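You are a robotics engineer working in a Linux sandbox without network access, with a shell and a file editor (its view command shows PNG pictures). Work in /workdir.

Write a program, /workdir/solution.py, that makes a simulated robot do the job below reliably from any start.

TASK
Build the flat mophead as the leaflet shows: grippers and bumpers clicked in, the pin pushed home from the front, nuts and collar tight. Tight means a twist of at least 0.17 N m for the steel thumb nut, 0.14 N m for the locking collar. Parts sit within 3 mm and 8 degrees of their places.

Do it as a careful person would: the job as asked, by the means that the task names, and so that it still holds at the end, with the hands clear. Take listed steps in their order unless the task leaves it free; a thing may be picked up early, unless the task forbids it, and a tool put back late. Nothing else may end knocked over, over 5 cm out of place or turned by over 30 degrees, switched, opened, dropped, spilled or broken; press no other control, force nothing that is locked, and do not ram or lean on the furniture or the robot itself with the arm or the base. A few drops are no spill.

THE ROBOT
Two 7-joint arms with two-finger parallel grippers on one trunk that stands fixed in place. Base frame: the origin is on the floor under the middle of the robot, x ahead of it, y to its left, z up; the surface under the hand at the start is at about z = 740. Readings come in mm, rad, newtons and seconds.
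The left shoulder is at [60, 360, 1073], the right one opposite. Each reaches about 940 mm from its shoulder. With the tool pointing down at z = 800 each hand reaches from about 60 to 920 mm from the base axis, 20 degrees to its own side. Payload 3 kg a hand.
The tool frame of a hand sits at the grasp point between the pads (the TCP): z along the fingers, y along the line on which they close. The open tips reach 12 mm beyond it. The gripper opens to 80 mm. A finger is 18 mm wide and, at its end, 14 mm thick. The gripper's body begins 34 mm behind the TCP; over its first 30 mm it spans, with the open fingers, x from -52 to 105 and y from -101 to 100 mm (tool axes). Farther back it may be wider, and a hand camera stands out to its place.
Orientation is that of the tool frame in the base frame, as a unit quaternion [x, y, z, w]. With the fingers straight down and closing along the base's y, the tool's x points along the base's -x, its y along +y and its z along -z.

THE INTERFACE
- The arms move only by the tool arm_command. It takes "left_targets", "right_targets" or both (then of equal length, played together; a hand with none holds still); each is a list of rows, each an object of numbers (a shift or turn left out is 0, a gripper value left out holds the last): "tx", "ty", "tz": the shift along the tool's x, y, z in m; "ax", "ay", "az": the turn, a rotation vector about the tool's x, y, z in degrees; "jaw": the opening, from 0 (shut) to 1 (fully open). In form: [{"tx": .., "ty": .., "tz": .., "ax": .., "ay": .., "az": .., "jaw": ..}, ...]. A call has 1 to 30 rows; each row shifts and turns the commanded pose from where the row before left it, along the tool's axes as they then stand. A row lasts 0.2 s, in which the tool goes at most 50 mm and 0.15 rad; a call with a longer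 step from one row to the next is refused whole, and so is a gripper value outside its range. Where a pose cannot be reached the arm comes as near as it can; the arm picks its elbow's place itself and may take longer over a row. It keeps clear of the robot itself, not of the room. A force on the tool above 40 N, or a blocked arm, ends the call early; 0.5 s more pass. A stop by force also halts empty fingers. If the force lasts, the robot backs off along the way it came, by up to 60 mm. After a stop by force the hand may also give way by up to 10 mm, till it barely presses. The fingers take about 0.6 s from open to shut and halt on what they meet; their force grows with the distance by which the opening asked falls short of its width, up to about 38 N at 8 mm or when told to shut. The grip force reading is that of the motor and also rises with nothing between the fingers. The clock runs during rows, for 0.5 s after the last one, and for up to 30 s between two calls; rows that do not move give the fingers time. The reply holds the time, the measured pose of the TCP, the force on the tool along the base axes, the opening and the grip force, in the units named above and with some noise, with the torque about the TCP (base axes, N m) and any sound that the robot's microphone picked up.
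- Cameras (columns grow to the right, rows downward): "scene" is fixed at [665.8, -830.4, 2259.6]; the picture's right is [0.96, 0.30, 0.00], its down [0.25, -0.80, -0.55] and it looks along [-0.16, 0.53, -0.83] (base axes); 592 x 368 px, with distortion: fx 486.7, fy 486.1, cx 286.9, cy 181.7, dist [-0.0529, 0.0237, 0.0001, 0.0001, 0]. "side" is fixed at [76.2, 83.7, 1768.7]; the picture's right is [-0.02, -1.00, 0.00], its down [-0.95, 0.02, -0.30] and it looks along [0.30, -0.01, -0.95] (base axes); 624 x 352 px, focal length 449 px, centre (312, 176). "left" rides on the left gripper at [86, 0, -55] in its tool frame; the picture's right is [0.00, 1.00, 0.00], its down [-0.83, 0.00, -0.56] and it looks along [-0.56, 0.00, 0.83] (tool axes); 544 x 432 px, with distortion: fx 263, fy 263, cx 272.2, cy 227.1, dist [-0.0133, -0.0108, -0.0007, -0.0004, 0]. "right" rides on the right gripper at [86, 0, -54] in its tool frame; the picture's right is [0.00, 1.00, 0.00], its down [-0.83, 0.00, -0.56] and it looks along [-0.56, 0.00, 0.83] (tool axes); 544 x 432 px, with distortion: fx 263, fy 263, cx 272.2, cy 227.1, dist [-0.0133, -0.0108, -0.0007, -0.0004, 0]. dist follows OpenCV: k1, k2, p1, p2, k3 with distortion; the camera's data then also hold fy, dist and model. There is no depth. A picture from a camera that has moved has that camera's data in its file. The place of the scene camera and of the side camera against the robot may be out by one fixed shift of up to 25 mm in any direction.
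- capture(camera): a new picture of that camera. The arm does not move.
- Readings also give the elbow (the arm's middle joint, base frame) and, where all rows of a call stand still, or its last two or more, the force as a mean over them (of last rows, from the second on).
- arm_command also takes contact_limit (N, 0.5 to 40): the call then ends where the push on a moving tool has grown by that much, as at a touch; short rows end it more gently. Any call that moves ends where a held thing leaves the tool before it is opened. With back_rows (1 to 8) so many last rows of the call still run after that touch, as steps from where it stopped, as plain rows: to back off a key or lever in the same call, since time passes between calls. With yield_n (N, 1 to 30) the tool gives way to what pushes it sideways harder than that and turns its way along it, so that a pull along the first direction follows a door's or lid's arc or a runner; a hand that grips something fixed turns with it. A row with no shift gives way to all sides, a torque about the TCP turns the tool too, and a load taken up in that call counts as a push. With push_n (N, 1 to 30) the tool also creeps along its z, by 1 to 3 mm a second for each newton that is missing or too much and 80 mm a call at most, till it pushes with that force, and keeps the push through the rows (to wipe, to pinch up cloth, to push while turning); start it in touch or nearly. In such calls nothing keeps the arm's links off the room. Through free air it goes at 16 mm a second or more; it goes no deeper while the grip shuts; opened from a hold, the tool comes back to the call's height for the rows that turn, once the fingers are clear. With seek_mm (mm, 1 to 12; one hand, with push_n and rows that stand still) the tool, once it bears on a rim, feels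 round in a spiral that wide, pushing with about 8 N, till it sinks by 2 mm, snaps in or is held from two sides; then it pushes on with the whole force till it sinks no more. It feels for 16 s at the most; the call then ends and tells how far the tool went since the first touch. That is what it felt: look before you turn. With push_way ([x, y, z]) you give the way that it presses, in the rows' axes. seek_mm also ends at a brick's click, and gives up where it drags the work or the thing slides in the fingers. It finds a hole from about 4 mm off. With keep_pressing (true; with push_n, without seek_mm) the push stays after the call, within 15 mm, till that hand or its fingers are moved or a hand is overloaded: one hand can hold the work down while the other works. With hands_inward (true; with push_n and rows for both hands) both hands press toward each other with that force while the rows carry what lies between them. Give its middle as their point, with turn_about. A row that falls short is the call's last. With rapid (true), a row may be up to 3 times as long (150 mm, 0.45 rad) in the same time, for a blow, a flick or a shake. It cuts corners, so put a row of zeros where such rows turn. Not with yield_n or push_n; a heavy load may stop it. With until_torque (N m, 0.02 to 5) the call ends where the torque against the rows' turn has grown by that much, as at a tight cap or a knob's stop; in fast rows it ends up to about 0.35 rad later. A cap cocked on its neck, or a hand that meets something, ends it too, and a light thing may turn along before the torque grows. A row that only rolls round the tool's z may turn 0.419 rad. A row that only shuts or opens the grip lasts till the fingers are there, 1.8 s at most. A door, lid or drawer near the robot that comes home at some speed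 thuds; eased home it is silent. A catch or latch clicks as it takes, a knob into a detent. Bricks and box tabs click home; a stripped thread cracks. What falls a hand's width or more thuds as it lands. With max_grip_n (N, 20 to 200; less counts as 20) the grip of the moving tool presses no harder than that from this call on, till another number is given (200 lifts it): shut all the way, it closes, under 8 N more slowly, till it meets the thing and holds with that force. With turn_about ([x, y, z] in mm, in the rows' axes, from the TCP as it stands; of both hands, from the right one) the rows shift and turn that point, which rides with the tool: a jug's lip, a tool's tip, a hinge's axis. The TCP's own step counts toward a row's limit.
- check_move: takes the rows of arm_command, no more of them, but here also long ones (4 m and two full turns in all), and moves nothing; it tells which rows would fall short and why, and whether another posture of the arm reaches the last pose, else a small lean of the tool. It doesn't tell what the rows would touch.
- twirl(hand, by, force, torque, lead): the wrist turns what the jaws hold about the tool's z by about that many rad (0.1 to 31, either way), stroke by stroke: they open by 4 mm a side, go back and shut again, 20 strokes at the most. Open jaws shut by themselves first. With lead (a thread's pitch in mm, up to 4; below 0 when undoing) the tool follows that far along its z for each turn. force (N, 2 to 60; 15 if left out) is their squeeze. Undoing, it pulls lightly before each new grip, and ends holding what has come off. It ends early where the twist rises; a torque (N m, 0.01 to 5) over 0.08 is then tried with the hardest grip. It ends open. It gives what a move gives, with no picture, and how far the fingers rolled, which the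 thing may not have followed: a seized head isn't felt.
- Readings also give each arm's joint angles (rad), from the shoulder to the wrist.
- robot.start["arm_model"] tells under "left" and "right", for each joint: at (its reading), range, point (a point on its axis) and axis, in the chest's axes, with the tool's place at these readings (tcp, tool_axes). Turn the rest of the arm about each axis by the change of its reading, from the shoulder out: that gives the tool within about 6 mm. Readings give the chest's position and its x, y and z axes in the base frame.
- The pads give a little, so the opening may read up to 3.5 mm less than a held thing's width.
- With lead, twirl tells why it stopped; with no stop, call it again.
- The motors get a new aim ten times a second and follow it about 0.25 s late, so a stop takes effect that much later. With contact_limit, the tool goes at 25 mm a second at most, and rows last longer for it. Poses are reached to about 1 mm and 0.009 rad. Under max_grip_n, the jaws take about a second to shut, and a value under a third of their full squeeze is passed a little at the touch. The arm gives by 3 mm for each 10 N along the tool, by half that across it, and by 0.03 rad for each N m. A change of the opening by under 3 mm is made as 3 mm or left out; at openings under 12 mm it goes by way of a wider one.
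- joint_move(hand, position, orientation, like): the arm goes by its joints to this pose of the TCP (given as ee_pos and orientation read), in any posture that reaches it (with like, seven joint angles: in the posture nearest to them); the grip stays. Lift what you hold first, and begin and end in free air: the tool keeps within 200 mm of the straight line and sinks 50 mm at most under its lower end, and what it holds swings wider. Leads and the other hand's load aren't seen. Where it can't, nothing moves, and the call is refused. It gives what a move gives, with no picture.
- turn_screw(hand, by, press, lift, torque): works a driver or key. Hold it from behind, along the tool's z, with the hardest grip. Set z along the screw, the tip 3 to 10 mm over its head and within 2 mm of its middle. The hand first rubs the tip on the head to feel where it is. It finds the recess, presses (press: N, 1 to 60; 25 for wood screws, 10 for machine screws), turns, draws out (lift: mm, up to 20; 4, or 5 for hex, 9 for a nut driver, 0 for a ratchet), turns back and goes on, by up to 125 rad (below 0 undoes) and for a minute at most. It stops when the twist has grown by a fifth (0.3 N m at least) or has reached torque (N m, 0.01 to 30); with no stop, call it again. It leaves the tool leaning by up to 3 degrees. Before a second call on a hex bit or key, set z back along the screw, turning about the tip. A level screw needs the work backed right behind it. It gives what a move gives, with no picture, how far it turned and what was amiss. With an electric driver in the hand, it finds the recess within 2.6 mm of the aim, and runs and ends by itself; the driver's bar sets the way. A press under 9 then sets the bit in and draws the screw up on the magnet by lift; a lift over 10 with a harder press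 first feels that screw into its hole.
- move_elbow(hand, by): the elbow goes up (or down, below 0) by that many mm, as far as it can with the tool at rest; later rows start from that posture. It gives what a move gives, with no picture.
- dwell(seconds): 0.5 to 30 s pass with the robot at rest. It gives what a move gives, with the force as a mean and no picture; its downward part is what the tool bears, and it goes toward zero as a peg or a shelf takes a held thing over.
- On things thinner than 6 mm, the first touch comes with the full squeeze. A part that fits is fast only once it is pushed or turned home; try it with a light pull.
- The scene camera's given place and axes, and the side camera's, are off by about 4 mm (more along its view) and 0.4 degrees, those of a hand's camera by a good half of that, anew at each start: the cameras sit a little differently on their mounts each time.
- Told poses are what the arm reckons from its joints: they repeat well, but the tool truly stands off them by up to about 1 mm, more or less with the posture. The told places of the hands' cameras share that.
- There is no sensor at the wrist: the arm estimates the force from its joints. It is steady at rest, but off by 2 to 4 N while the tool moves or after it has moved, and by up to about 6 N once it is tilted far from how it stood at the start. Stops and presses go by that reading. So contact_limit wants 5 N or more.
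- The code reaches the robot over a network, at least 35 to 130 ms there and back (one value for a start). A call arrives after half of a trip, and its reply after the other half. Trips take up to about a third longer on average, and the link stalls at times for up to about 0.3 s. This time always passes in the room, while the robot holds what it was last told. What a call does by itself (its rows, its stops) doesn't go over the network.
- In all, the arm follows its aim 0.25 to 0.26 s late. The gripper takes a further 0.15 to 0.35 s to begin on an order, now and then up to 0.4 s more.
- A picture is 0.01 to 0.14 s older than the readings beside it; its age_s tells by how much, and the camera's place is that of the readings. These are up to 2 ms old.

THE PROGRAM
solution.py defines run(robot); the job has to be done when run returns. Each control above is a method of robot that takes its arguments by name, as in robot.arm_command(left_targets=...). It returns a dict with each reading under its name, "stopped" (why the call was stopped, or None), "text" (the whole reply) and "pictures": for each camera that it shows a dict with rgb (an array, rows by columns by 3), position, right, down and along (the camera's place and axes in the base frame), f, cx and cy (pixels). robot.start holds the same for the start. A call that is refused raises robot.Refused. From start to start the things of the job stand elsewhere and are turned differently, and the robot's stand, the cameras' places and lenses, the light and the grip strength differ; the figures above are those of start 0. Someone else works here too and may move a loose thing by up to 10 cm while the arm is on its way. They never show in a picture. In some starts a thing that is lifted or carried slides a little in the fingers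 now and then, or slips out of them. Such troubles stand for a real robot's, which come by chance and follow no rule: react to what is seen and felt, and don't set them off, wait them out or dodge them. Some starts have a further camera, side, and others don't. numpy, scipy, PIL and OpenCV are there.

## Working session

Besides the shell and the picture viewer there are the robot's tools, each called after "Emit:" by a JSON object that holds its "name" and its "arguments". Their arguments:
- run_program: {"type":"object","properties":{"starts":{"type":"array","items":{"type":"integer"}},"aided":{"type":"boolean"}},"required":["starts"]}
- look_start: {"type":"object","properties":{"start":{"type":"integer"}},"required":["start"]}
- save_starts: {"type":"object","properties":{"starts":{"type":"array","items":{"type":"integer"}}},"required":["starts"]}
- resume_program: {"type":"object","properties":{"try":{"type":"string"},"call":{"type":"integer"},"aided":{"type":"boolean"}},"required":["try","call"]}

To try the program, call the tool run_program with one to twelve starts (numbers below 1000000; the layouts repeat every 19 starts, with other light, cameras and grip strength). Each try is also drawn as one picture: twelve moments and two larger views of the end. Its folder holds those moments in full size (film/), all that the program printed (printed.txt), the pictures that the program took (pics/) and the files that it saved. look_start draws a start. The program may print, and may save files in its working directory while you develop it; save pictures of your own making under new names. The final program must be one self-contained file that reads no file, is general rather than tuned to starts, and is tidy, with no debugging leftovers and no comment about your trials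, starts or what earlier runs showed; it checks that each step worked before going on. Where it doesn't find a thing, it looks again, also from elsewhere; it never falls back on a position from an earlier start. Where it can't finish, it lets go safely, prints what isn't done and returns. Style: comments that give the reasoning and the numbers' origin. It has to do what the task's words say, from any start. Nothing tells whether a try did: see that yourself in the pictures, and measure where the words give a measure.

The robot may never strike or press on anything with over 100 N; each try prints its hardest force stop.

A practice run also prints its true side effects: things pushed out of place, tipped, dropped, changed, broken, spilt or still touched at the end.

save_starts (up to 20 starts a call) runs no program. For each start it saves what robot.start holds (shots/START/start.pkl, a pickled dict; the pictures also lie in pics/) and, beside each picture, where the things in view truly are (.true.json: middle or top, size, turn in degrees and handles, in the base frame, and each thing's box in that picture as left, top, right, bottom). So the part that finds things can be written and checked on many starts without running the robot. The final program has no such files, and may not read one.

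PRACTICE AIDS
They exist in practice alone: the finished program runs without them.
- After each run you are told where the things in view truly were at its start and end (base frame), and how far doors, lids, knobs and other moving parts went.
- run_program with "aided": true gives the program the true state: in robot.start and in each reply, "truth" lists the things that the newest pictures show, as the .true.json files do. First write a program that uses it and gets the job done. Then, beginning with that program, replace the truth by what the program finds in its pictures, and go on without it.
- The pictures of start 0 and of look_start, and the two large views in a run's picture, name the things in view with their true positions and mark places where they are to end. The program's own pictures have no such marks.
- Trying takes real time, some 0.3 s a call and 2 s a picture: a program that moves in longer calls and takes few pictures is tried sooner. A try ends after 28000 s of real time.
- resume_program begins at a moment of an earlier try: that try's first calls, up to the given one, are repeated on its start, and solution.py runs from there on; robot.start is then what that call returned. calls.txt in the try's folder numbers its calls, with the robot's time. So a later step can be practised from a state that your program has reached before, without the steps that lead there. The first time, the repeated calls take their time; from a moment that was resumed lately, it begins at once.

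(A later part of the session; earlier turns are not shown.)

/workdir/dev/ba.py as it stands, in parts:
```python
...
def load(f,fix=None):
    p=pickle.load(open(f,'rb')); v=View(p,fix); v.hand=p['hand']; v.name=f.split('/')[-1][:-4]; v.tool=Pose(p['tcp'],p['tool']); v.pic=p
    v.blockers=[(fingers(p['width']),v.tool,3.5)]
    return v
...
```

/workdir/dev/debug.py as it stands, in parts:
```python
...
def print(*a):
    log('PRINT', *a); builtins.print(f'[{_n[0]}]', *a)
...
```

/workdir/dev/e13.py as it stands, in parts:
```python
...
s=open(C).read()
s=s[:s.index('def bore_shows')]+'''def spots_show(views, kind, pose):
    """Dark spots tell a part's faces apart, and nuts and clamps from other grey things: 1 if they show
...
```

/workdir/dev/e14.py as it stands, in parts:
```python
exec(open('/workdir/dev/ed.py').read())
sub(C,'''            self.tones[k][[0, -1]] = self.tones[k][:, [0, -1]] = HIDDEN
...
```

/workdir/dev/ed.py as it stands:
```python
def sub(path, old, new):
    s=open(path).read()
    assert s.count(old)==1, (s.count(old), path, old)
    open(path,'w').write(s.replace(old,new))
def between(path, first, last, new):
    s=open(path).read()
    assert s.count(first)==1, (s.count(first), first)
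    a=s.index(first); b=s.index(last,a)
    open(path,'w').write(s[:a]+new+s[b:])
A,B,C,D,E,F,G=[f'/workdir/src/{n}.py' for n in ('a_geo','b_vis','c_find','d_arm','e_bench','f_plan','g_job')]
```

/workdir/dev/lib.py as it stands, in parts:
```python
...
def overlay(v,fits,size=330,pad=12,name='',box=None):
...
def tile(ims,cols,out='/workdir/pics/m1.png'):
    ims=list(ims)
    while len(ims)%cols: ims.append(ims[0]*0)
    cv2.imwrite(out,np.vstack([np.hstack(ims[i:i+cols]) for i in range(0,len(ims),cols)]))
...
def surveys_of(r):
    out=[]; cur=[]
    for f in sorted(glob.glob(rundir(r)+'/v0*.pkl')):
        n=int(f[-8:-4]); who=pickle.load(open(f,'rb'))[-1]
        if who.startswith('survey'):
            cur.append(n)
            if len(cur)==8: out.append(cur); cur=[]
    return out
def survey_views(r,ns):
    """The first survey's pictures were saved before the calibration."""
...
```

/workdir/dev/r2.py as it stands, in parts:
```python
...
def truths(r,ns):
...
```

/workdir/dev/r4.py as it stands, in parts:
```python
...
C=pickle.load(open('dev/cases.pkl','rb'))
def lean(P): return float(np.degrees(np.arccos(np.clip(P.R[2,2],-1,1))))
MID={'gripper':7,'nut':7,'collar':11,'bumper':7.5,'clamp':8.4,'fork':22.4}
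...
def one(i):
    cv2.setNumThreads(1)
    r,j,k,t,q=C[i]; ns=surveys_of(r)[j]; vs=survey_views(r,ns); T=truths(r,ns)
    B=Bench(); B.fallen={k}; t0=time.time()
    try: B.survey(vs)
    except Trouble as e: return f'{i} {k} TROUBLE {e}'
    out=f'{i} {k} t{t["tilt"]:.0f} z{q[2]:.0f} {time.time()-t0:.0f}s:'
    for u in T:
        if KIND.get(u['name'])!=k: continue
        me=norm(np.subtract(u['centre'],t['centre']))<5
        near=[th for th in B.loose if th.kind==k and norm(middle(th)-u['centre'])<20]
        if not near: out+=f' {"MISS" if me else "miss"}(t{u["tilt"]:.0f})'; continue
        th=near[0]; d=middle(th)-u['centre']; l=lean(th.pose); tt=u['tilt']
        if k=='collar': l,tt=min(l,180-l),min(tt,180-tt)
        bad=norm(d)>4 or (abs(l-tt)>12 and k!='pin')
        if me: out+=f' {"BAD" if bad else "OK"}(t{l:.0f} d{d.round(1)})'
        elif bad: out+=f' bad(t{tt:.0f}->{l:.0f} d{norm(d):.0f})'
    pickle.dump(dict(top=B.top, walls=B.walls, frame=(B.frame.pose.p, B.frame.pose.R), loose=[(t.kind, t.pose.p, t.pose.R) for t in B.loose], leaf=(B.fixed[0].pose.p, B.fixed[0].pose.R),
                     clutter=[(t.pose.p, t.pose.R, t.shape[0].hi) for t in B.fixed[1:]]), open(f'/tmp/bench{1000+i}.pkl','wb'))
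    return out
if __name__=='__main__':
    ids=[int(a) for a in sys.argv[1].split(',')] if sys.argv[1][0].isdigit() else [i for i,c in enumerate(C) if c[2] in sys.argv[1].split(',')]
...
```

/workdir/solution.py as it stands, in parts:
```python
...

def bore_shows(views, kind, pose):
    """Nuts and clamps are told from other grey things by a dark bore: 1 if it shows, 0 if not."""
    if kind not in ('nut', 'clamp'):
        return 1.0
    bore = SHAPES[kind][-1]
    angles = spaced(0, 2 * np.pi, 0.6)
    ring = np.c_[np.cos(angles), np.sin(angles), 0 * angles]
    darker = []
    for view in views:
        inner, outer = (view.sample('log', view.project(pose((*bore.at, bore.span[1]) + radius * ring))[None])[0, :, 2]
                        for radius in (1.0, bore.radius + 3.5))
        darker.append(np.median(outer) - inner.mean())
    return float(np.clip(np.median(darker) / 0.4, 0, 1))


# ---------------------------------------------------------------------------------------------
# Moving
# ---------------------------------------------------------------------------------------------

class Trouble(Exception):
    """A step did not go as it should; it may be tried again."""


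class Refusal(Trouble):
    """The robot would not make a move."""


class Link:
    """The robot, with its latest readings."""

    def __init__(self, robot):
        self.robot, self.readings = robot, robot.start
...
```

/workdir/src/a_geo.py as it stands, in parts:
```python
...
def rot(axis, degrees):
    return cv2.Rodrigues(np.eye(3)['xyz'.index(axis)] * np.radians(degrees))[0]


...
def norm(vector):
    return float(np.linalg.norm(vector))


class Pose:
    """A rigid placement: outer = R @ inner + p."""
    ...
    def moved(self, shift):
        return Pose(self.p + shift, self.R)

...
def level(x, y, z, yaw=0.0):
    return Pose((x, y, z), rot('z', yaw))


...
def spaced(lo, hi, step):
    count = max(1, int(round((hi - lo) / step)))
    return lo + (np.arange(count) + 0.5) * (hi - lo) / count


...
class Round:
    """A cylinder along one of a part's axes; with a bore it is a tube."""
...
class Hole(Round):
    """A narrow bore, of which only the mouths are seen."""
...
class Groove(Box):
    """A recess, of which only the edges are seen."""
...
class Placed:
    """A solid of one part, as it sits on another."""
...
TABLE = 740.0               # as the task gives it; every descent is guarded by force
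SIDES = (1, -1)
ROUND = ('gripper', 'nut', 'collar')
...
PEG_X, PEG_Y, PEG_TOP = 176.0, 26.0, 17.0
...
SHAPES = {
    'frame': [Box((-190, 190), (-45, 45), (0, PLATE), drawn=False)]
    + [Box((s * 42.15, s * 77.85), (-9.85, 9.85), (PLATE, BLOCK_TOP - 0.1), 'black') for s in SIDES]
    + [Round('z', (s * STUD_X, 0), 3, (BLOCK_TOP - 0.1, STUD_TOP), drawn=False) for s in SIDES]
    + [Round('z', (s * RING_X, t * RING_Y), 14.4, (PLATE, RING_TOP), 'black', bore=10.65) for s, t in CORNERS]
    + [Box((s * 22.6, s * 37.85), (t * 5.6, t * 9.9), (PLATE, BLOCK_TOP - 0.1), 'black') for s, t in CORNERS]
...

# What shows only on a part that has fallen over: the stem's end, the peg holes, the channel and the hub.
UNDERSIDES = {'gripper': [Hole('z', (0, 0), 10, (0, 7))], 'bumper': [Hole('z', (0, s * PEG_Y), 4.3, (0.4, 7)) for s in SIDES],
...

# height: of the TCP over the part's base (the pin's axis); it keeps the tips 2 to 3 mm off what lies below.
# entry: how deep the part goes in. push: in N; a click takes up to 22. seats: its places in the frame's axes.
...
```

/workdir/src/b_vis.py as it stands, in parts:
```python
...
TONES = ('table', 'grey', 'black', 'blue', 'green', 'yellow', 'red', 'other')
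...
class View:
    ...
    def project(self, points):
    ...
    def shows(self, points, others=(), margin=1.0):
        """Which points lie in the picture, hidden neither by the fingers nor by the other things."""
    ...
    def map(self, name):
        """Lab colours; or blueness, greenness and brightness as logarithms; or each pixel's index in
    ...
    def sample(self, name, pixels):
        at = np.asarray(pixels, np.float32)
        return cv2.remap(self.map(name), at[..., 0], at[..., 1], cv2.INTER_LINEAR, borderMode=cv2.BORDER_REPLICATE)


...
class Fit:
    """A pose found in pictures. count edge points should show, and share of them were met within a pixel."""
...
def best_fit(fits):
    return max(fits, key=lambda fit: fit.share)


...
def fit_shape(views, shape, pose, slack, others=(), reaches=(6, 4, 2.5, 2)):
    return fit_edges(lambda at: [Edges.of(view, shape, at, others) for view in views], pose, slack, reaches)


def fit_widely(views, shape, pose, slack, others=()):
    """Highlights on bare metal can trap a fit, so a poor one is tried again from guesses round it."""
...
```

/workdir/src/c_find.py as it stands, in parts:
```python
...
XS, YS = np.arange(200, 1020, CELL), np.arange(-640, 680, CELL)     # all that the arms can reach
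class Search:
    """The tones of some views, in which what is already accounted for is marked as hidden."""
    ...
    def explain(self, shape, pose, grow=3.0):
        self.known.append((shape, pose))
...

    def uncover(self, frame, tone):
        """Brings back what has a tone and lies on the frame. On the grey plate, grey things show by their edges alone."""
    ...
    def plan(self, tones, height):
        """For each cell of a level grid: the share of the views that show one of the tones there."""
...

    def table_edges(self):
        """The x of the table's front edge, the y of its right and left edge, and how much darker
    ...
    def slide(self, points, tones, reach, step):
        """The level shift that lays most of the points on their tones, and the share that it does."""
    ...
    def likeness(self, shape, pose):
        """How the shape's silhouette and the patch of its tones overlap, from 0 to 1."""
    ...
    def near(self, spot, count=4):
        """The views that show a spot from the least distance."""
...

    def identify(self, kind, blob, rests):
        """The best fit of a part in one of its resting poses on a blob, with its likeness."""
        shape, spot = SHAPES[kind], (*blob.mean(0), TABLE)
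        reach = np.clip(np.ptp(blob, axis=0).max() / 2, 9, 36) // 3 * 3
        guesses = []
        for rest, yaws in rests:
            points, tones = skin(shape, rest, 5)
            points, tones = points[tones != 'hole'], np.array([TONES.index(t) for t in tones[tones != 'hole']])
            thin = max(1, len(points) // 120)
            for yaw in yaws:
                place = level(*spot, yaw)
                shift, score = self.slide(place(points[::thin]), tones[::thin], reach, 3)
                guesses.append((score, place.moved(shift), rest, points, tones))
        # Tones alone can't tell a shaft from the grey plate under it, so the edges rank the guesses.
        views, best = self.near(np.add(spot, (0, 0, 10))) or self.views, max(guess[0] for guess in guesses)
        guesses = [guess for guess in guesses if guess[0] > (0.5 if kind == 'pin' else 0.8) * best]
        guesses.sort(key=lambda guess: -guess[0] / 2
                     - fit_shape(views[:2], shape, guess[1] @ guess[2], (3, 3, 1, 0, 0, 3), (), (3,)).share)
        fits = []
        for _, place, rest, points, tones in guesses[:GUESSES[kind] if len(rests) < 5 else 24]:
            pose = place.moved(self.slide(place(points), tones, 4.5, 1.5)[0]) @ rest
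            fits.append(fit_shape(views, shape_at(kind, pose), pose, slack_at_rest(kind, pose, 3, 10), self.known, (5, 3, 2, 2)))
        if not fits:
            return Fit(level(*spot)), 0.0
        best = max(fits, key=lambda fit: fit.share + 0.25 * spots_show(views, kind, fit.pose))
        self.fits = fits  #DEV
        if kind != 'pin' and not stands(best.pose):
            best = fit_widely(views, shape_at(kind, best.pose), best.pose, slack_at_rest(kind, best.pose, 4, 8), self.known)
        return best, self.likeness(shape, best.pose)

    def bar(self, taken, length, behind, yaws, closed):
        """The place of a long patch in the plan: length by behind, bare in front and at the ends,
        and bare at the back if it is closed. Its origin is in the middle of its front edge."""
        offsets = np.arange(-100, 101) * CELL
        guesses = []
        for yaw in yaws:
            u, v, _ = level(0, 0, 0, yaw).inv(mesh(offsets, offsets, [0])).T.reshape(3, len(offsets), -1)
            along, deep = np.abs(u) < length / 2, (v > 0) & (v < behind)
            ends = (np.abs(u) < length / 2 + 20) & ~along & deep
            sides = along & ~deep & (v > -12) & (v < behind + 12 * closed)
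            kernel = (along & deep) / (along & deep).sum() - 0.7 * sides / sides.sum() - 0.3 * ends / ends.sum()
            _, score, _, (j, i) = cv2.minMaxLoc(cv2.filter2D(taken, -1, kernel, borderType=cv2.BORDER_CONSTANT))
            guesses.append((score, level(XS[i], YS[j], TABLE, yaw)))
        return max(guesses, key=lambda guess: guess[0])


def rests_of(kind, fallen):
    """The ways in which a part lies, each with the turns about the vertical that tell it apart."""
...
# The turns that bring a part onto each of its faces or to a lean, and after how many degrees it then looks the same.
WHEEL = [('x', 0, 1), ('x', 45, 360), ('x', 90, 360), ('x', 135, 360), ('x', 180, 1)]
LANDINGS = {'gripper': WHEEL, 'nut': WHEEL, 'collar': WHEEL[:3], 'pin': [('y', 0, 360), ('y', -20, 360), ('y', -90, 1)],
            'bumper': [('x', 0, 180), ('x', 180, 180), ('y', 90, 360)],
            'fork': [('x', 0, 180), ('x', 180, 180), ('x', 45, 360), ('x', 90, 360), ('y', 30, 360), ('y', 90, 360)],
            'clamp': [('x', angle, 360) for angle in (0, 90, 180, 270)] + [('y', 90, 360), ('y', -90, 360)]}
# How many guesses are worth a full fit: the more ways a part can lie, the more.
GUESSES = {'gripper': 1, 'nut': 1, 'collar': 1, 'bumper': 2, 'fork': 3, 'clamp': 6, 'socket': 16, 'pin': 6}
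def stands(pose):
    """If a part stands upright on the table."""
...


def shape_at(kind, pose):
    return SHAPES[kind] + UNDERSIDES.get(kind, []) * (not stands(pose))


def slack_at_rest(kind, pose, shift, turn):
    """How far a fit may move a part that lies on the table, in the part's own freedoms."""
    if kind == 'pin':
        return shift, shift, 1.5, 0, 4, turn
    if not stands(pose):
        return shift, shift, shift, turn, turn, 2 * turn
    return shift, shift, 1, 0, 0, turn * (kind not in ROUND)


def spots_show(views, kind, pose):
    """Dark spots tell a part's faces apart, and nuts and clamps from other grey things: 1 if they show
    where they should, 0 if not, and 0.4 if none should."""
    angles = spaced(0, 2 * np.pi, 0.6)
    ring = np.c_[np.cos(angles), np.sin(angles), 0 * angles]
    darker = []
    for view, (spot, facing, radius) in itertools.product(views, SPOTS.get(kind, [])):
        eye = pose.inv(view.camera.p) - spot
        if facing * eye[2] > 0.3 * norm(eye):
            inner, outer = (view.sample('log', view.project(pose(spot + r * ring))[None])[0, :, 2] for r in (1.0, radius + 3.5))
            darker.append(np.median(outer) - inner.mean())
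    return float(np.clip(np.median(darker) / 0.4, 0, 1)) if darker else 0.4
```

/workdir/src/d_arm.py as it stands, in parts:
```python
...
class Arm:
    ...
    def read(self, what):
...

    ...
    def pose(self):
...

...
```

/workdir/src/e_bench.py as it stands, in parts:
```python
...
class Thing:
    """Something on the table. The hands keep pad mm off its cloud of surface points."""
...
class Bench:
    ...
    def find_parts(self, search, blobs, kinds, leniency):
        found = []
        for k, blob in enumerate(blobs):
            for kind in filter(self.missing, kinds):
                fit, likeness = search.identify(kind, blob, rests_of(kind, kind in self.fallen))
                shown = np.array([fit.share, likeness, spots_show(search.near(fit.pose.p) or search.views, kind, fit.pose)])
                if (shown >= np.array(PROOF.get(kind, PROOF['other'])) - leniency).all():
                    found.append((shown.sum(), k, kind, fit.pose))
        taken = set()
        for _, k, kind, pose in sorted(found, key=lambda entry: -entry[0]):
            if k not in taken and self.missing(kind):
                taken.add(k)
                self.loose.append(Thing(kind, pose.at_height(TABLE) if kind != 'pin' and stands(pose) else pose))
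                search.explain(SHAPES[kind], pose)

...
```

```bash
cd /workdir && cat > dev/r5.py <<'E'
# identify alone, on the blob of a case: r5.py ids|kinds [v]
import sys,time
src=open('/workdir/dev/r4.py').read(); exec(src[:src.index("def one")])
TONE={'gripper':'blue','bumper':'yellow','fork':'green','collar':'red','pin':'red','nut':'grey','clamp':'grey'}
def prepared(i):
    r,j,k,t,q=C[i]; ns=surveys_of(r)[j]; vs=survey_views(r,ns); T=truths(r,ns)
    c=np.array(t['centre']); vs=[v for v in vs if v.shows(c[None])[0]]
    f=f'/tmp/frame{r[3:]}_{j}.pkl'
    if not os.path.exists(f):
        allv=survey_views(r,ns); s=Search(allv); fr,e,_=s.table_edges(); within=(XS>fr+5)[:,None]&(YS>e[-1]+5)&(YS<e[1]-8)
        rough=s.bar(s.plan(TONES[1:], 8) * within, 380, 90, np.arange(-180, 0, 2), True)[1]@level(0,45,0)
        P=fit_shape(s.near(rough.p), SHAPES['frame'], rough, (4, 4, 0, 0, 0, 1.5), (), (8, 5, 3, 2, 2)).pose
        pickle.dump((P.p,P.yaw,within),open(f,'wb'))
    p,yaw,within=pickle.load(open(f,'rb')); frame=Thing('frame',level(*p[:2],TABLE,yaw))
    s=Search(vs); s.explain(frame.shape,frame.pose); s.uncover(frame,TONE[k])
    blobs=s.blobs([TONE[k]],within,80)
    blobs=[b for b in blobs if np.linalg.norm(b-c[:2],axis=1).min()<15]
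    return s,blobs,k,t,q
def one(i):
    cv2.setNumThreads(1)
    s,blobs,k,t,q=prepared(i); t0=time.time()
    head=f'{i} {k} t{t["tilt"]:.0f} z{q[2]:.0f}'
    if not blobs: return head+' NO BLOB',None
    fit,like=s.identify(k,blobs[0],rests_of(k,True)); vs=s.near(fit.pose.p) or s.views
    def say(f):
        d=f.pose((0,0,MID[k]) if k!='pin' else (7.5,0,0))-t['centre']
        return f't{lean(f.pose):.0f} d{d.round(1)} sh{f.share:.2f} n{f.count} sp{spots_show(vs,k,f.pose):.2f}',d
    text,d=say(fit); l,tt=lean(fit.pose),t['tilt']
    if k=='collar': l,tt=min(l,180-l),min(tt,180-tt)
    bad=norm(d)>4.5 or (abs(l-tt)>12 and k!='pin')
    out=f'{head} {time.time()-t0:.0f}s {"BAD" if bad else "ok"} {text} like{like:.2f} area{len(blobs[0])*6.25:.0f}'
    if 'v' in sys.argv[2:] and bad:
        seen=set()
        for f in sorted(s.fits,key=lambda f:-f.share):
            key=round(lean(f.pose)/25)
            if key not in seen: seen.add(key); out+='\n      '+say(f)[0]
    return out,[overlay(v,[fit],200,name=head) for v in vs[:2]] if bad or 'all' in sys.argv else None
if __name__=='__main__':
    ids=[int(a) for a in sys.argv[1].split(',')] if sys.argv[1][0].isdigit() else [i for i,c in enumerate(C) if c[2] in sys.argv[1].split(',')]
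    ims=[]
    with Pool(2) as p:
        for o,im in p.imap(one,ids): print(o,flush=True); ims+=im or []
    if ims: tile(ims[:32],8 if len(ims)>6 else len(ims))
E
export OMP_NUM_THREADS=1 OPENBLAS_NUM_THREADS=1; time python3 dev/r5.py 2,16,6,30,33,37,44,78 v
```

```text
2 fork t20 z26 6s BAD t0 d[ 4.4  3.6 -1.7] sh0.53 n240 sp0.40 like0.73 area2462
      t0 d[ 4.4  3.6 -1.7] sh0.53 n240 sp0.40
      t37 d[-3.  -2.7 -1.5] sh0.53 n261 sp0.40
      t82 d[ -3.2  -3.3 -13.4] sh0.46 n213 sp0.40
      t178 d[ 4.8  3.8 -3.4] sh0.45 n229 sp0.40
      t40 d[-2.7 -0.8 -2. ] sh0.41 n243 sp0.40
      t88 d[ 3.2  0.6 11.9] sh0.37 n233 sp0.40
16 fork t14 z27 11s BAD t38 d[-3.3 -6.2 -3.9] sh0.59 n313 sp0.40 like0.74 area2488
      t39 d[-4.  -6.  -2.6] sh0.51 n314 sp0.40
      t0 d[-2.5  2.5 -3.3] sh0.50 n301 sp0.40
      t92 d[  1.8   7.7 -11.7] sh0.46 n322 sp0.40
      t26 d[-5.2  0.6  2.6] sh0.44 n338 sp0.40
      t87 d[-5.5 -0.2  8.5] sh0.36 n335 sp0.40
6 gripper t180 z22 4s BAD t7 d[-0.7 -0.5 -4.7] sh0.90 n94 sp0.00 like0.93 area1669
      t5 d[-0.7 -0.5 -4.7] sh0.91 n93 sp0.00
      t31 d[ 0.2 -0.7 -2.5] sh0.82 n101 sp0.00
      t39 d[-0.2  0.3 -2.4] sh0.72 n107 sp0.00
      t179 d[-1.2 -1.   2.2] sh0.68 n194 sp0.40
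      t145 d[-2.9 -0.8  1.2] sh0.67 n183 sp0.40
      t137 d[-1.8 -3.5  1.9] sh0.64 n180 sp0.40
30 gripper t180 z7 2s BAD t36 d[ 1.5 -0.4 -4.4] sh0.92 n98 sp0.00 like0.78 area606
      t39 d[ 1.5 -0.2 -4. ] sh0.92 n99 sp0.00
      t36 d[-2.  -0.4 -4.4] sh0.81 n101 sp0.00
      t179 d[-0.2 -1.2  0.9] sh0.76 n181 sp0.40
      t0 d[-0.2 -1.  -1.7] sh0.75 n85 sp0.00
      t147 d[-1.6 -3.   1.5] sh0.67 n174 sp0.40
      t85 d[-1.2  0.1  4.9] sh0.45 n125 sp0.00
      t88 d[-2.2  1.5  5.6] sh0.45 n136 sp0.00
33 gripper t180 z7 2s BAD t28 d[-0.8 -1.  -5. ] sh0.95 n98 sp0.00 like0.85 area619
      t35 d[-0.9 -0.8 -4.2] sh0.94 n101 sp0.00
      t39 d[ 2.7 -1.3 -4.8] sh0.91 n105 sp0.00
      t0 d[ 0.4 -1.7 -2.6] sh0.84 n91 sp0.00
      t177 d[ 0.6 -1.9  1.6] sh0.79 n191 sp0.40
      t162 d[ 1.6 -2.3  2.2] sh0.67 n193 sp0.40
      t83 d[ 0.7 -0.9  8. ] sh0.46 n146 sp0.00
37 gripper t180 z7 2s BAD t0 d[-0.8 -1.6 -2.5] sh0.90 n88 sp0.00 like0.82 area638
      t0 d[-0.8 -1.6 -2.5] sh0.90 n88 sp0.00
      t37 d[-1.8 -2.9 -3.4] sh0.90 n96 sp0.00
      t41 d[-0.9 -3.6 -3.1] sh0.89 n93 sp0.00
      t178 d[-0.6 -1.6  1.8] sh0.77 n186 sp0.40
      t96 d[-4.8 -1.5  0.7] sh0.63 n140 sp0.40
      t87 d[-0.2 -0.5  4.8] sh0.51 n140 sp0.00
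44 gripper t180 z7 2s BAD t0 d[-0.4  0.8 -3. ] sh0.99 n85 sp0.01 like0.86 area669
      t0 d[-0.4  0.8 -3.1] sh0.99 n85 sp0.01
      t34 d[ 1.3  0.6 -3.4] sh0.97 n87 sp0.00
      t39 d[ 1.6  1.3 -3.6] sh0.95 n93 sp0.00
      t177 d[-0.3  0.7  1.5] sh0.82 n171 sp0.40
      t147 d[-2.2  1.1  2.1] sh0.71 n174 sp0.40
      t88 d[-0.8 -1.1  4. ] sh0.52 n129 sp0.00
78 gripper t180 z7 2s BAD t0 d[-1.3  0.  -0.6] sh0.87 n82 sp0.00 like0.76 area675
      t0 d[-1.3  0.  -0.6] sh0.87 n82 sp0.00
      t47 d[-0.1  2.1  0.4] sh0.81 n98 sp0.00
      t33 d[-1.3 -1.4  2.4] sh0.77 n94 sp0.00
      t174 d[-0.5  0.1  2.5] sh0.67 n166 sp0.40
      t154 d[-1.4 -1.4  5. ] sh0.67 n166 sp0.40
      t99 d[-5.2  1.   4. ] sh0.61 n155 sp0.40
      t134 d[-1.5  2.4  5.5] sh0.60 n159 sp0.40
real	0m32.445s
user	0m51.471s
sys	0m0.599s
```

View /workdir/pics/m1.png

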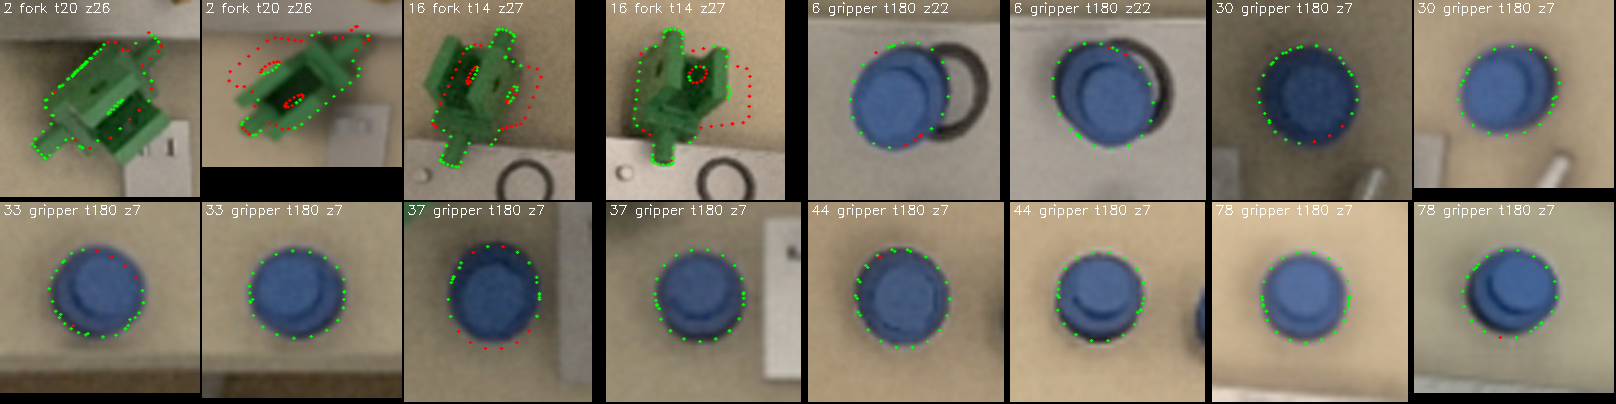

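```bash
cd /workdir && cat > dev/r6.py <<'E'
import sys,time
src=open('/workdir/dev/r4.py').read(); exec(src[:src.index("def one")])
H={'gripper':14.2,'bumper':15.3,'clamp':16.8,'nut':13.9}
def under(vs,k,pose,U):
    f=fit_shape(vs,[Placed(s,Pose(),False) for s in SHAPES[k]]+U,pose,(0.7,0.7,1,0,0,0),(),(2,))
    return f.share
VAR={'gripper':[[Hole('z',(0,0),r,(0,7))] for r in (9.5,10,10.5)],'bumper':[[Hole('z',(0,s*26),r,(0.4,7)) for s in SIDES] for r in (3.6,4.3)],
 'clamp':[[Groove((-26.3,26.3),(-y,y),(0,0),'hole')] for y in (9.5,10.3,11)],'nut':[[Round('z',(0,0),r,(0,4))] for r in (5.5,6.5,7.5)]}
def one(a):
    r,j=a; ns=surveys_of(r)[j]; vs=survey_views(r,ns); out=[]
    for t in truths(r,ns):
        k=KIND.get(t['name'])
        if k not in H or 2<t['tilt']<178 or (t['tilt']<2 and j not in(0,6)): continue
        c=np.array(t['centre']); near=sorted([v for v in vs if v.shows(c[None])[0]],key=lambda v:norm(v.camera.p-c))[:4]
        if not near: continue
        fs=[fit_shape(near,SHAPES[k],level(*c,t['yaw']+y)@Pose((0,0,H[k]/2),rot('x',180)),(3,3,3,0,0,5*(k in('bumper','clamp'))),(),(5,3,2,2)) for y in ((0,90) if k in('bumper','clamp') else (0,))]
        f=best_fit(fs)
        out.append((k,t['tilt']>90,[under(near,k,f.pose,U) for U in VAR[k]]))
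    return out
if __name__=='__main__':
    with Pool(2) as p: R=sum(p.map(one,[(f'44/{K}',j) for K in (19,21,23,25,27,29,31,33) for j in (0,3,6)]),[])
    for k in H:
        for fl in (False,True):
            A=np.array([x[2] for x in R if x[0]==k and x[1]==fl]); print(k,'flipped' if fl else 'upright',len(A),'min',A.min(0),'med',np.median(A,0),'max',A.max(0))
E
export OMP_NUM_THREADS=1 OPENBLAS_NUM_THREADS=1; time python3 dev/r6.py
```

```text
gripper upright 53 min [0.1  0.07 0.13] med [0.29 0.31 0.33] max [0.41 0.39 0.42]
gripper flipped 12 min [0.41 0.47 0.44] med [0.53 0.6  0.64] max [0.65 0.66 0.72]
bumper upright 20 min [0. 0.] med [0. 0.] max [0.05 0.04]
bumper flipped 3 min [0.91 0.79] med [0.91 0.94] max [0.95 1.  ]
clamp upright 20 min [0.17 0.18 0.19] med [0.28 0.29 0.3 ] max [0.36 0.41 0.49]
clamp flipped 5 min [0.48 0.61 0.6 ] med [0.54 0.71 0.73] max [0.63 0.75 0.85]
nut upright 22 min [0.07 0.   0.  ] med [0.22 0.09 0.06] max [0.35 0.28 0.2 ]
nut flipped 5 min [0.36 0.41 0.58] med [0.46 0.6  0.65] max [0.59 0.7  0.7 ]
real	0m9.005s
user	0m14.493s
sys	0m0.718s
```

```bash
cd /workdir && cat > dev/e15.py <<'E'
exec(open('/workdir/dev/ed.py').read())
between(A,'# What shows only on a part that has fallen','# height: of the TCP','''# By its outline, each of these parts looks much the same when turned over about a certain height.
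# What tells it then is the end of the stem, the peg holes, the channel or the hub.
UNDERSIDES = {'gripper': (9.85, [Hole('z', (0, 0), 10.2, (0, 7))]),
              'bumper': (7.65, [Hole('z', (0, s * PEG_Y), 4, (0.4, 7)) for s in SIDES]),
              'clamp': (8.4, [Groove((-26, 26), (s * 10.5, s * 10.5), (0, 0)) for s in SIDES]),
              'nut': (8.95, [Round('z', (0, 0), 7.2, (0, 4))])}

''')
between(C,'def shape_at(','def slack_at_rest','')
s=open(C).read()
s=s[:s.index('def spots_show')]+'''def bore_shows(views, kind, pose):
    """Nuts and clamps are told from other grey things by a dark bore: 1 if it shows, 0 if not.
    Of one that has fallen over it can't be asked."""
    if kind not in ('nut', 'clamp'):
        return 1.0
    if pose.R[2, 2] < 0.8:
        return 0.7
    bore = SHAPES[kind][-1]
    angles = spaced(0, 2 * np.pi, 0.6)
    ring = np.c_[np.cos(angles), np.sin(angles), 0 * angles]
    darker = []
    for view in views:
        inner, outer = (view.sample('log', view.project(pose((*bore.at, bore.span[1]) + radius * ring))[None])[0, :, 2]
                        for radius in (1.0, bore.radius + 3.5))
        darker.append(np.median(outer) - inner.mean())
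    return float(np.clip(np.median(darker) / 0.4, 0, 1))


def true_way_up(views, kind, pose):
    """The pose, or else the one turned over. Where an underside shows, 0.5 to 1 of its edges are met;
    on a top face, chance meets up to 0.4 of them."""
    if kind not in UNDERSIDES:
        return pose
    height, marks = UNDERSIDES[kind]

    def met(guess):
        fit = fit_shape(views, [Placed(solid, Pose(), False) for solid in SHAPES[kind]] + marks, guess, (0.7, 0.7, 1, 0, 0, 0), (), (2,))
        return fit.share if fit.count > 20 else 0.45

    return max(pose, pose @ Pose((0, 0, 2 * height), rot('x', 180)), key=met)
'''
s=s.replace('spots_show','bore_shows').replace('shape_at(kind, pose)','shape').replace('shape_at(kind, best.pose)','shape')
open(C,'w').write(s)
s=open(E).read().replace('spots_show','bore_shows'); open(E,'w').write(s)
between(C,'        fits = []\n        for _, place','    def bar(self','''        fits = []
        for _, place, rest, points, tones in guesses[:24 if fallen else GUESSES[kind]]:
            pose = place.moved(self.slide(place(points), tones, 4.5, 1.5)[0]) @ rest
            fits.append(fit_shape(views, shape, pose, slack_at_rest(kind, pose, 3, 10), self.known, (5, 3, 2, 2)))
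        if not fits:
            return Fit(level(*spot)), 0.0
        # From afar a lean hardly shows in a small part, and most parts lie flat on a face.
        best = max(fits, key=lambda fit: fit.share + 0.25 * bore_shows(views, kind, fit.pose) + 0.12 * fallen * lies_flat(fit.pose))
        self.fits = fits  #DEV
        if kind != 'pin' and not stands(best.pose) and not lies_flat(best.pose) * (kind in ROUND):
            best = fit_widely(views, shape, best.pose, slack_at_rest(kind, best.pose, 4, 8), self.known)
        if fallen:
            best.pose = true_way_up(views, kind, best.pose)
        return best, self.likeness(shape, best.pose)

''')
sub(C,"def identify(self, kind, blob, rests):","def identify(self, kind, blob, fallen):")
sub(C,"for rest, yaws in rests:","for rest, yaws in rests_of(kind, fallen):")
sub(E,"rests_of(kind, kind in self.fallen))","kind in self.fallen)")
sub(C,'def slack_at_rest','''def lies_flat(pose):
    return np.abs(pose.R[2]).max() > np.cos(np.radians(8))


def slack_at_rest''')
sub(C,"'fork': [('x', 0, 180), ('x', 180, 180), ('x', 45, 360), ('x', 90, 360), ('y', 30, 360), ('y', 90, 360)],",
"'fork': [('x', 0, 180), ('x', 180, 180)] + [(axis, angle, 360) for axis in 'xy' for angle in (22, 60, 90)],")
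sub(C,"WHEEL = [('x', 0, 1), ('x', 45, 360), ('x', 90, 360), ('x', 135, 360), ('x', 180, 1)]","WHEEL = [('x', 0, 1), ('x', 35, 360), ('x', 90, 360), ('x', 180, 1)]")
E
python3 dev/e15.py; sed -i 's/rests_of(k,True))/True)/; s/spots_show/bore_shows/' dev/r5.py; export OMP_NUM_THREADS=1 OPENBLAS_NUM_THREADS=1; time python3 dev/r5.py gripper,fork,bumper,pin v
```

```text
2 fork t20 z26 7s ok t20 d[-0.2 -0.5 -1.4] sh0.85 n262 sp1.00 like0.89 area2462
3 bumper t90 z24 5s ok t90 d[ 0.1 -0.7  0.6] sh0.94 n187 sp1.00 like0.95 area5700
6 gripper t180 z22 3s ok t175 d[-0.3 -0.2  1. ] sh0.91 n93 sp1.00 like0.93 area1669
7 gripper t38 z21 2s BAD t4 d[-1.3  1.7  1.2] sh0.72 n69 sp1.00 like0.91 area1262
      t32 d[ 0.4 -0.5 -2.4] sh0.82 n62 sp1.00
      t39 d[0.5 1.4 0.7] sh0.77 n64 sp1.00
      t9 d[-0.5  0.4 -3.3] sh0.73 n64 sp1.00
      t175 d[-0.4  0.4 -0.3] sh0.72 n67 sp1.00
      t99 d[-1.5  3.3 -0.1] sh0.70 n51 sp1.00
8 bumper t82 z20 6s ok t81 d[0.3 1.5 0.3] sh0.78 n195 sp1.00 like0.90 area3256
11 fork t81 z25 10s ok t80 d[-0.5 -0.4 -0.8] sh0.85 n242 sp1.00 like0.89 area3400
12 gripper t43 z12 2s ok t45 d[-0.1 -0.4 -0.9] sh0.93 n61 sp1.00 like0.83 area781
15 bumper t9 z15 5s ok t11 d[ 0.1 -1.6 -2.5] sh0.88 n180 sp1.00 like0.92 area3906
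16 fork t14 z27 10s ok t14 d[-0.3  1.2 -1.8] sh0.82 n329 sp1.00 like0.89 area2488
19 bumper t6 z33 6s ok t9 d[-0.3 -0.7 -4.1] sh0.83 n231 sp1.00 like0.88 area10906
21 fork t90 z14 11s ok t89 d[-0.5  1.4 -1.4] sh0.94 n312 sp1.00 like0.90 area2738
23 gripper t0 z17 2s ok t5 d[-1.2  0.9 -0.8] sh1.00 n92 sp1.00 like0.95 area1606
24 bumper t90 z14 4s ok t93 d[-1.  -0.3  1.4] sh0.93 n197 sp1.00 like0.92 area2706
27 gripper t90 z25 3s ok t92 d[-0.5  1.4 -1. ] sh0.95 n60 sp1.00 like0.93 area1500
28 bumper t0 z23 5s ok t3 d[-1.5  1.4 -0.2] sh0.87 n199 sp1.00 like0.96 area5375
29 fork t26 z27 12s ok t26 d[ 0.  -1.3  0.6] sh0.78 n365 sp1.00 like0.89 area2775
30 gripper t180 z7 2s ok t178 d[-0.3 -1.2  0.6] sh0.92 n92 sp1.00 like0.82 area606
33 gripper t180 z7 2s ok t177 d[ 0.6 -1.7  0.7] sh1.00 n96 sp1.00 like0.84 area619
34 bumper t0 z40 4s ok t1 d[-0.4 -1.7  0.5] sh0.96 n220 sp1.00 like0.91 area6350
35 gripper t180 z7 2s ok t178 d[-0.3 -1.6  0.3] sh1.00 n87 sp1.00 like0.84 area631
37 gripper t180 z7 2s ok t180 d[-0.6 -1.7  1.5] sh0.95 n91 sp1.00 like0.83 area638
39 bumper t6 z22 5s ok t7 d[-0.7 -1.9 -0.6] sh0.81 n174 sp1.00 like0.96 area12369
41 fork t0 z32 12s ok t1 d[ 0.8  0.3 -0. ] sh0.82 n311 sp1.00 like0.88 area3050
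42 bumper t180 z8 4s ok t180 d[0.2 1.7 0.5] sh0.78 n186 sp1.00 like0.92 area3156
44 gripper t180 z7 2s ok t178 d[-0.2  1.   1.1] sh1.00 n86 sp1.00 like0.87 area669
45 bumper t166 z19 4s ok t166 d[-0.4  0.7  0.4] sh0.92 n233 sp1.00 like0.93 area4219
48 gripper t0 z17 3s ok t2 d[ 1.3 -0.  -2.2] sh0.82 n94 sp1.00 like0.92 area1788
49 bumper t170 z16 5s ok t170 d[-0.8  1.   1.3] sh0.87 n205 sp1.00 like0.92 area4394
50 gripper t180 z7 1s ok t179 d[-0.   0.1  0.9] sh1.00 n89 sp1.00 like0.82 area662
51 bumper t180 z8 3s ok t174 d[-0.1  0.4  1.4] sh0.95 n170 sp1.00 like0.93 area2950
54 fork t20 z27 11s ok t20 d[-0.6  0.3 -1. ] sh0.90 n358 sp1.00 like0.91 area2669
58 fork t13 z27 10s ok t12 d[-1.4  0.4  1.1] sh0.79 n359 sp1.00 like0.91 area2706
60 bumper t90 z14 4s ok t87 d[-0.1 -1.5  1. ] sh0.78 n206 sp1.00 like0.84 area2150
61 gripper t180 z7 1s ok t179 d[ 0.6 -0.8  0.5] sh1.00 n48 sp1.00 like0.86 area706
62 bumper t180 z8 4s ok t180 d[-1.2  0.6  0.7] sh0.84 n189 sp1.00 like0.92 area3369
63 fork t68 z22 16s ok t68 d[-0.7 -1.2  2.2] sh0.71 n357 sp1.00 like0.89 area3694
65 gripper t180 z7 1s ok t179 d[ 1.1 -1.5  0.4] sh0.80 n63 sp1.00 like0.77 area656
66 pin t27 z17 3s ok t4 d[-0.  -0.7 -2.3] sh0.80 n164 sp1.00 like0.75 area569
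67 gripper t0 z17 3s ok t4 d[-1.1 -0.5  2.3] sh0.71 n94 sp1.00 like0.95 area1706
68 bumper t159 z23 7s ok t160 d[-1.4  0.6 -0.2] sh0.90 n228 sp1.00 like0.89 area3319
71 fork t74 z20 15s ok t75 d[-1.1 -0.3  1.2] sh0.78 n311 sp1.00 like0.91 area3388
72 pin t56 z17 3s ok t4 d[-0.4  0.3 -0.9] sh0.82 n159 sp1.00 like0.84 area750
73 gripper t90 z25 3s ok t89 d[ 0.4 -0.7 -0.9] sh0.97 n69 sp1.00 like0.92 area1862
77 gripper t90 z15 2s ok t88 d[-0.9 -1.1  1.9] sh0.83 n65 sp1.00 like0.76 area512
78 gripper t180 z7 2s ok t177 d[-0.5  0.5  2.3] sh0.87 n79 sp1.00 like0.74 area675
79 bumper t18 z23 5s BAD t0 d[ -0.1  -6.4 -15.7] sh0.51 n106 sp1.00 like0.73 area5988
      t77 d[-6.4 -6.6 -1.9] sh0.54 n178 sp1.00
      t167 d[-4.8 -2.7  2.3] sh0.53 n200 sp1.00
      t13 d[-4.8 -2.7  1.8] sh0.51 n193 sp1.00
      t0 d[ -0.1  -6.4 -15.7] sh0.51 n106 sp1.00
      t88 d[-5.3 -7.2 -3. ] sh0.39 n137 sp1.00
81 pin t100 z13 2s BAD t5 d[ 1.2 -3.  -3.2] sh0.81 n158 sp1.00 like0.69 area306
      t14 d[ 1.1 -2.5  0.2] sh0.84 n190 sp1.00
      t5 d[ 1.2 -3.  -3.2] sh0.81 n158 sp1.00
82 gripper t180 z7 2s ok t179 d[ 1.9 -2.5  0.5] sh0.85 n86 sp1.00 like0.74 area1450
83 bumper t15 z19 4s BAD t21 d[-0.8  0.1  4.8] sh0.82 n195 sp1.00 like0.83 area3494
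      t18 d[-0.6 -0.1  4.6] sh0.80 n191 sp1.00
      t108 d[ 0.2  1.  -0.3] sh0.79 n171 sp1.00
      t163 d[-0.6 -0.2  4.6] sh0.79 n203 sp1.00
      t162 d[ 1.8  1.4 -0.8] sh0.77 n216 sp1.00
      t10 d[-0.3 -0.8  2.3] sh0.71 n182 sp1.00
      t76 d[ 0.9  3.1 -2.7] sh0.70 n171 sp1.00
85 gripper t0 z17 2s ok t1 d[ 1.5 -2.3 -0.1] sh0.85 n84 sp1.00 like0.94 area1425
real	2m45.433s
user	5m1.503s
sys	0m1.444s
```

```bash
cd /workdir && python3 - <<'E'
exec(open('/workdir/dev/ed.py').read())
sub(C,"'bumper': [('x', 0, 180), ('x', 180, 180), ('y', 90, 360)],","'bumper': [('x', 0, 180), ('x', 16, 360), ('y', 90, 180)],")
sub(C,"[('x', angle, 360) for angle in (0, 90, 180, 270)] + [('y', 90, 360), ('y', -90, 360)]","[('x', 0, 360), ('x', 180, 360), ('x', 90, 180), ('y', 90, 180)]")
E
export OMP_NUM_THREADS=1 OPENBLAS_NUM_THREADS=1; time python3 dev/r5.py nut,clamp v
```

```text
0 nut t90 z23 2s BAD t89 d[30.6 45.3  8.3] sh0.38 n158 sp0.70 like0.45 area8412
      t101 d[24.5 41.8 -2.9] sh0.22 n143 sp0.70
5 clamp t90 z14 3s BAD t0 d[-18.8 -38.   -5.6] sh0.84 n198 sp1.00 like0.83 area2112
      t179 d[-18.7 -37.8  -5.4] sh0.86 n165 sp0.70
      t0 d[-18.8 -38.   -5.6] sh0.84 n198 sp1.00
      t90 d[-18.4 -39.2  -2. ] sh0.48 n182 sp0.70
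9 nut t167 z10 2s BAD t89 d[-2.   8.8 21.4] sh0.62 n113 sp0.70 like0.37 area2350
      t89 d[-2.   8.8 21.4] sh0.62 n113 sp0.70
      t86 d[-3.3 10.5  2.5] sh0.58 n109 sp0.70
      t39 d[-11.6  17.5  10.4] sh0.48 n115 sp0.70
      t36 d[-7.5 14.7  9.7] sh0.46 n113 sp0.00
10 clamp t13 z15 5s BAD t10 d[16.1 -2.1  4.1] sh0.43 n245 sp1.00 like0.62 area1475
      t168 d[8.4 6.8 2.6] sh0.47 n183 sp0.70
      t89 d[ 2.9 -3.7 -2.6] sh0.45 n172 sp0.70
      t7 d[16.1 -2.   3.4] sh0.44 n235 sp1.00
      t87 d[2.2 1.3 5.8] sh0.31 n197 sp0.70
13 nut t0 z17 2s BAD t94 d[-25.1  79.2  17.1] sh0.23 n156 sp0.70 like0.46 area12900
      t79 d[-21.7  37.4  17.5] sh0.28 n153 sp0.70
      t94 d[-25.1  79.2  17.1] sh0.23 n156 sp0.70
      t25 d[-22.5  34.1  -7.4] sh0.18 n125 sp0.00
      t0 d[-21.4  33.  -10. ] sh0.15 n118 sp0.00
      t180 d[-14.   35.  -10.1] sh0.00 n0 sp0.70
14 clamp t15 z15 3s ok t15 d[-0.7 -0.6 -3.4] sh0.78 n173 sp1.00 like0.67 area1300
17 nut t0 z17 3s BAD t84 d[-7.9 -0.3 -4.2] sh0.57 n100 sp0.70 like0.38 area14594
      t84 d[-7.9 -0.3 -4.2] sh0.57 n100 sp0.70
      t94 d[-11.3  -1.3  -4.4] sh0.49 n102 sp0.70
      t41 d[-1.6  0.8  0.1] sh0.46 n153 sp0.70
      t34 d[-4.8 -0.4  2.4] sh0.46 n155 sp0.84
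      t1 d[-9.7 -2.5 -1.1] sh0.36 n151 sp0.00
18 clamp t180 z8 4s ok t177 d[-0.3  0.2 -2.2] sh0.80 n201 sp0.70 like0.79 area1844
20 clamp t90 z20 3s ok t91 d[ 0.5  0.2 -2.6] sh0.83 n207 sp0.70 like0.55 area938
22 nut t90 z13 2s BAD t87 d[ 6.9 -5.  -1. ] sh0.64 n137 sp0.70 like0.37 area200
      t87 d[ 6.9 -5.  -1. ] sh0.64 n137 sp0.70
      t88 d[ 6.  -5.5 -1.4] sh0.60 n136 sp0.70
      t35 d[ 6.4 -1.2  5.5] sh0.50 n147 sp0.42
      t39 d[ 4.9 -5.   8. ] sh0.50 n151 sp0.70
25 clamp t180 z18 7s BAD t172 d[ 0.   0.8 -6.7] sh0.79 n176 sp0.70 like0.62 area12762
      t169 d[ 0.1  2.8 -4.3] sh0.75 n136 sp0.70
      t8 d[-2.2  2.4 -2.6] sh0.62 n189 sp0.50
      t82 d[-2.4 -1.  -2.7] sh0.56 n137 sp0.70
      t93 d[-16.2  -5.   -5.8] sh0.44 n127 sp0.70
26 nut t0 z17 2s BAD t89 d[67.3 17.7 -7.9] sh0.58 n72 sp0.70 like0.43 area12569
      t89 d[67.3 17.7 -7.9] sh0.58 n72 sp0.70
      t87 d[61.9 14.  -6.7] sh0.56 n81 sp0.70
      t39 d[53.8 10.5  1.1] sh0.52 n146 sp0.70
      t36 d[63.3 20.9 -9.8] sh0.44 n91 sp0.02
31 nut t90 z13 1s BAD t84 d[6.2 0.6 9.6] sh0.54 n129 sp0.70 like0.36 area175
      t84 d[6.2 0.6 9.6] sh0.54 n129 sp0.70
      t92 d[ 6.5  1.1 10.2] sh0.51 n149 sp0.70
      t40 d[10.1  2.8 -4.5] sh0.46 n147 sp0.70
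      t37 d[10.1  5.1  2.2] sh0.42 n145 sp0.70
      t0 d[15.2  9.  -6.5] sh0.41 n125 sp0.00
36 clamp t149 z21 4s BAD t8 d[ -6.3  -3.6 -12.7] sh0.49 n157 sp0.00 like0.44 area894
      t169 d[-18.2  -3.4  -0.6] sh0.42 n193 sp0.70
      t0 d[-11.1   0.5 -13.6] sh0.40 n195 sp0.65
      t92 d[-16.6  -0.8  -7.1] sh0.35 n157 sp0.70
38 nut t90 z23 2s ok t89 d[ 0.3 -2.  -1. ] sh0.77 n137 sp0.70 like0.32 area11925
40 nut t0 z17 2s BAD t12 d[0.3 1.5 0.1] sh0.79 n150 sp1.00 like0.61 area788
      t22 d[1.5 1.9 1.3] sh0.72 n151 sp1.00
      t54 d[-2.3  1.4 -0.3] sh0.57 n150 sp0.70
      t85 d[ 8.8  1.3 -0.6] sh0.53 n117 sp0.70
      t93 d[3.7 1.2 2.7] sh0.52 n100 sp0.70
43 clamp t171 z11 6s ok t180 d[-2.   1.9 -3.3] sh0.64 n257 sp0.70 like0.69 area3669
47 clamp t180 z8 4s ok t176 d[-0.4  2.1 -2.2] sh0.74 n179 sp0.70 like0.74 area1938
52 nut t3 z17 1s BAD t90 d[ 11.  101.5  -3.8] sh0.33 n57 sp0.70 like0.45 area8069
      t44 d[-2.8 85.9 -1.6] sh0.44 n107 sp0.70
      t34 d[ 2.3 93.2 -5.8] sh0.36 n92 sp0.80
      t99 d[-2.9 86.4  3.2] sh0.34 n94 sp0.70
      t80 d[-4.5 89.3 -3.6] sh0.33 n85 sp0.70
53 clamp t180 z8 3s ok t180 d[-1.9 -0.2 -0.6] sh0.66 n265 sp0.70 like0.81 area1731
55 nut t0 z17 2s ok t3 d[-1.2  1.2 -1.3] sh0.90 n154 sp1.00 like0.53 area13100
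56 clamp t0 z18 4s BAD t0 d[   8.8 -121.4   -9.3] sh0.54 n128 sp1.00 like0.70 area13144
      t93 d[   1.8 -116.     8.4] sh0.55 n145 sp0.70
      t0 d[   8.8 -121.4   -9.3] sh0.54 n128 sp1.00
      t175 d[   8.3 -116.9   -8.8] sh0.51 n86 sp0.70
      t87 d[  -3.7 -116.9   10.7] sh0.48 n188 sp0.70
57 clamp t90 z26 3s BAD t91 d[ 1.2 -2.8  5.7] sh0.52 n241 sp0.70 like0.48 area312
      t88 d[ 1.4 -2.8  7.7] sh0.51 n243 sp0.70
      t87 d[ 1.5 -0.3 19.2] sh0.43 n270 sp0.70
      t173 d[14.8  7.6  0.9] sh0.42 n223 sp0.70
      t0 d[ 14.6  13.5 -17.5] sh0.41 n248 sp0.04
      t160 d[10.4  4.1  3.7] sh0.37 n234 sp0.70
59 nut t180 z7 2s BAD t94 d[ 2.  -1.2  4.9] sh0.66 n150 sp0.70 like0.46 area475
      t99 d[-4.9  1.6  6.2] sh0.67 n148 sp0.70
      t173 d[ 7.2 -2.7 -0.7] sh0.56 n114 sp0.70
      t78 d[7.  1.6 5.5] sh0.47 n140 sp0.70
      t39 d[11.2 -1.6  1.8] sh0.46 n142 sp0.70
69 nut t0 z17 3s BAD t85 d[ 3.7 -4.1  2.5] sh0.51 n138 sp0.70 like0.48 area12994
      t35 d[ 1.6 -4.7  1. ] sh0.51 n157 sp1.00
      t85 d[ 3.7 -4.1  2.5] sh0.51 n138 sp0.70
      t174 d[-0.9 -2.7 -4.5] sh0.50 n118 sp0.70
      t90 d[ 3.6 -3.9  4.1] sh0.47 n143 sp0.70
      t38 d[ 0.7  2.  11. ] sh0.45 n158 sp0.70
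      t0 d[ -0.7  -2.7 -10.1] sh0.44 n118 sp0.00
70 clamp t180 z8 4s ok t179 d[-1.2  2.5 -1.1] sh0.72 n168 sp0.70 like0.68 area1894
74 nut t167 z10 1s BAD t94 d[-3.1 15.   2.8] sh0.68 n99 sp0.70 like0.34 area2306
      t94 d[-3.1 15.   2.8] sh0.68 n99 sp0.70
      t46 d[-7.9 17.3 -1.6] sh0.60 n113 sp0.70
      t86 d[-7.3 11.8  4.7] sh0.60 n88 sp0.70
      t3 d[-7.7 12.5  2.6] sh0.48 n112 sp0.84
      t31 d[-8.4 15.  -0.3] sh0.48 n113 sp0.00
75 nut t180 z17 1s BAD t83 d[-7.1 15.4 16.2] sh0.40 n147 sp0.70 like0.38 area8644
      t83 d[-7.1 15.4 16.2] sh0.40 n147 sp0.70
      t96 d[19.7 12.3 -5.7] sh0.31 n66 sp0.70
      t25 d[21.6 18.4 -7. ] sh0.19 n112 sp0.00
76 clamp t90 z14 4s ok t89 d[ 1.1 -2.4  1. ] sh0.85 n177 sp0.70 like0.75 area1900
80 nut t180 z7 2s ok t180 d[ 0.5 -0.4  0.3] sh0.82 n145 sp0.70 like0.65 area438
84 clamp t11 z21 7s BAD t15 d[-34.2  34.5  -8. ] sh0.46 n138 sp0.00 like0.71 area13875
      t99 d[-37.2  24.2  26.2] sh0.42 n247 sp0.70
      t173 d[-35.  39.   4.] sh0.40 n205 sp0.70
      t4 d[-35.2  37.6   4.3] sh0.37 n252 sp0.00
      t87 d[-23.2  14.8  11.6] sh0.36 n191 sp0.70
87 nut t180 z17 2s BAD t89 d[-4.1  1.8 -7.1] sh0.62 n74 sp0.70 like0.47 area16462
      t39 d[-3.8  4.9 -6.6] sh0.70 n116 sp0.70
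      t37 d[-3.8  0.9 -9. ] sh0.65 n103 sp0.70
      t89 d[-4.1  1.8 -7.1] sh0.62 n74 sp0.70
      t80 d[-5.1  1.6 -6.4] sh0.61 n90 sp0.70
      t0 d[ -3.6   0.2 -14. ] sh0.00 n0 sp0.00
      t180 d[ -3.6   1.4 -10.1] sh0.00 n0 sp0.70
real	1m14.218s
user	2m19.146s
sys	0m1.059s
```

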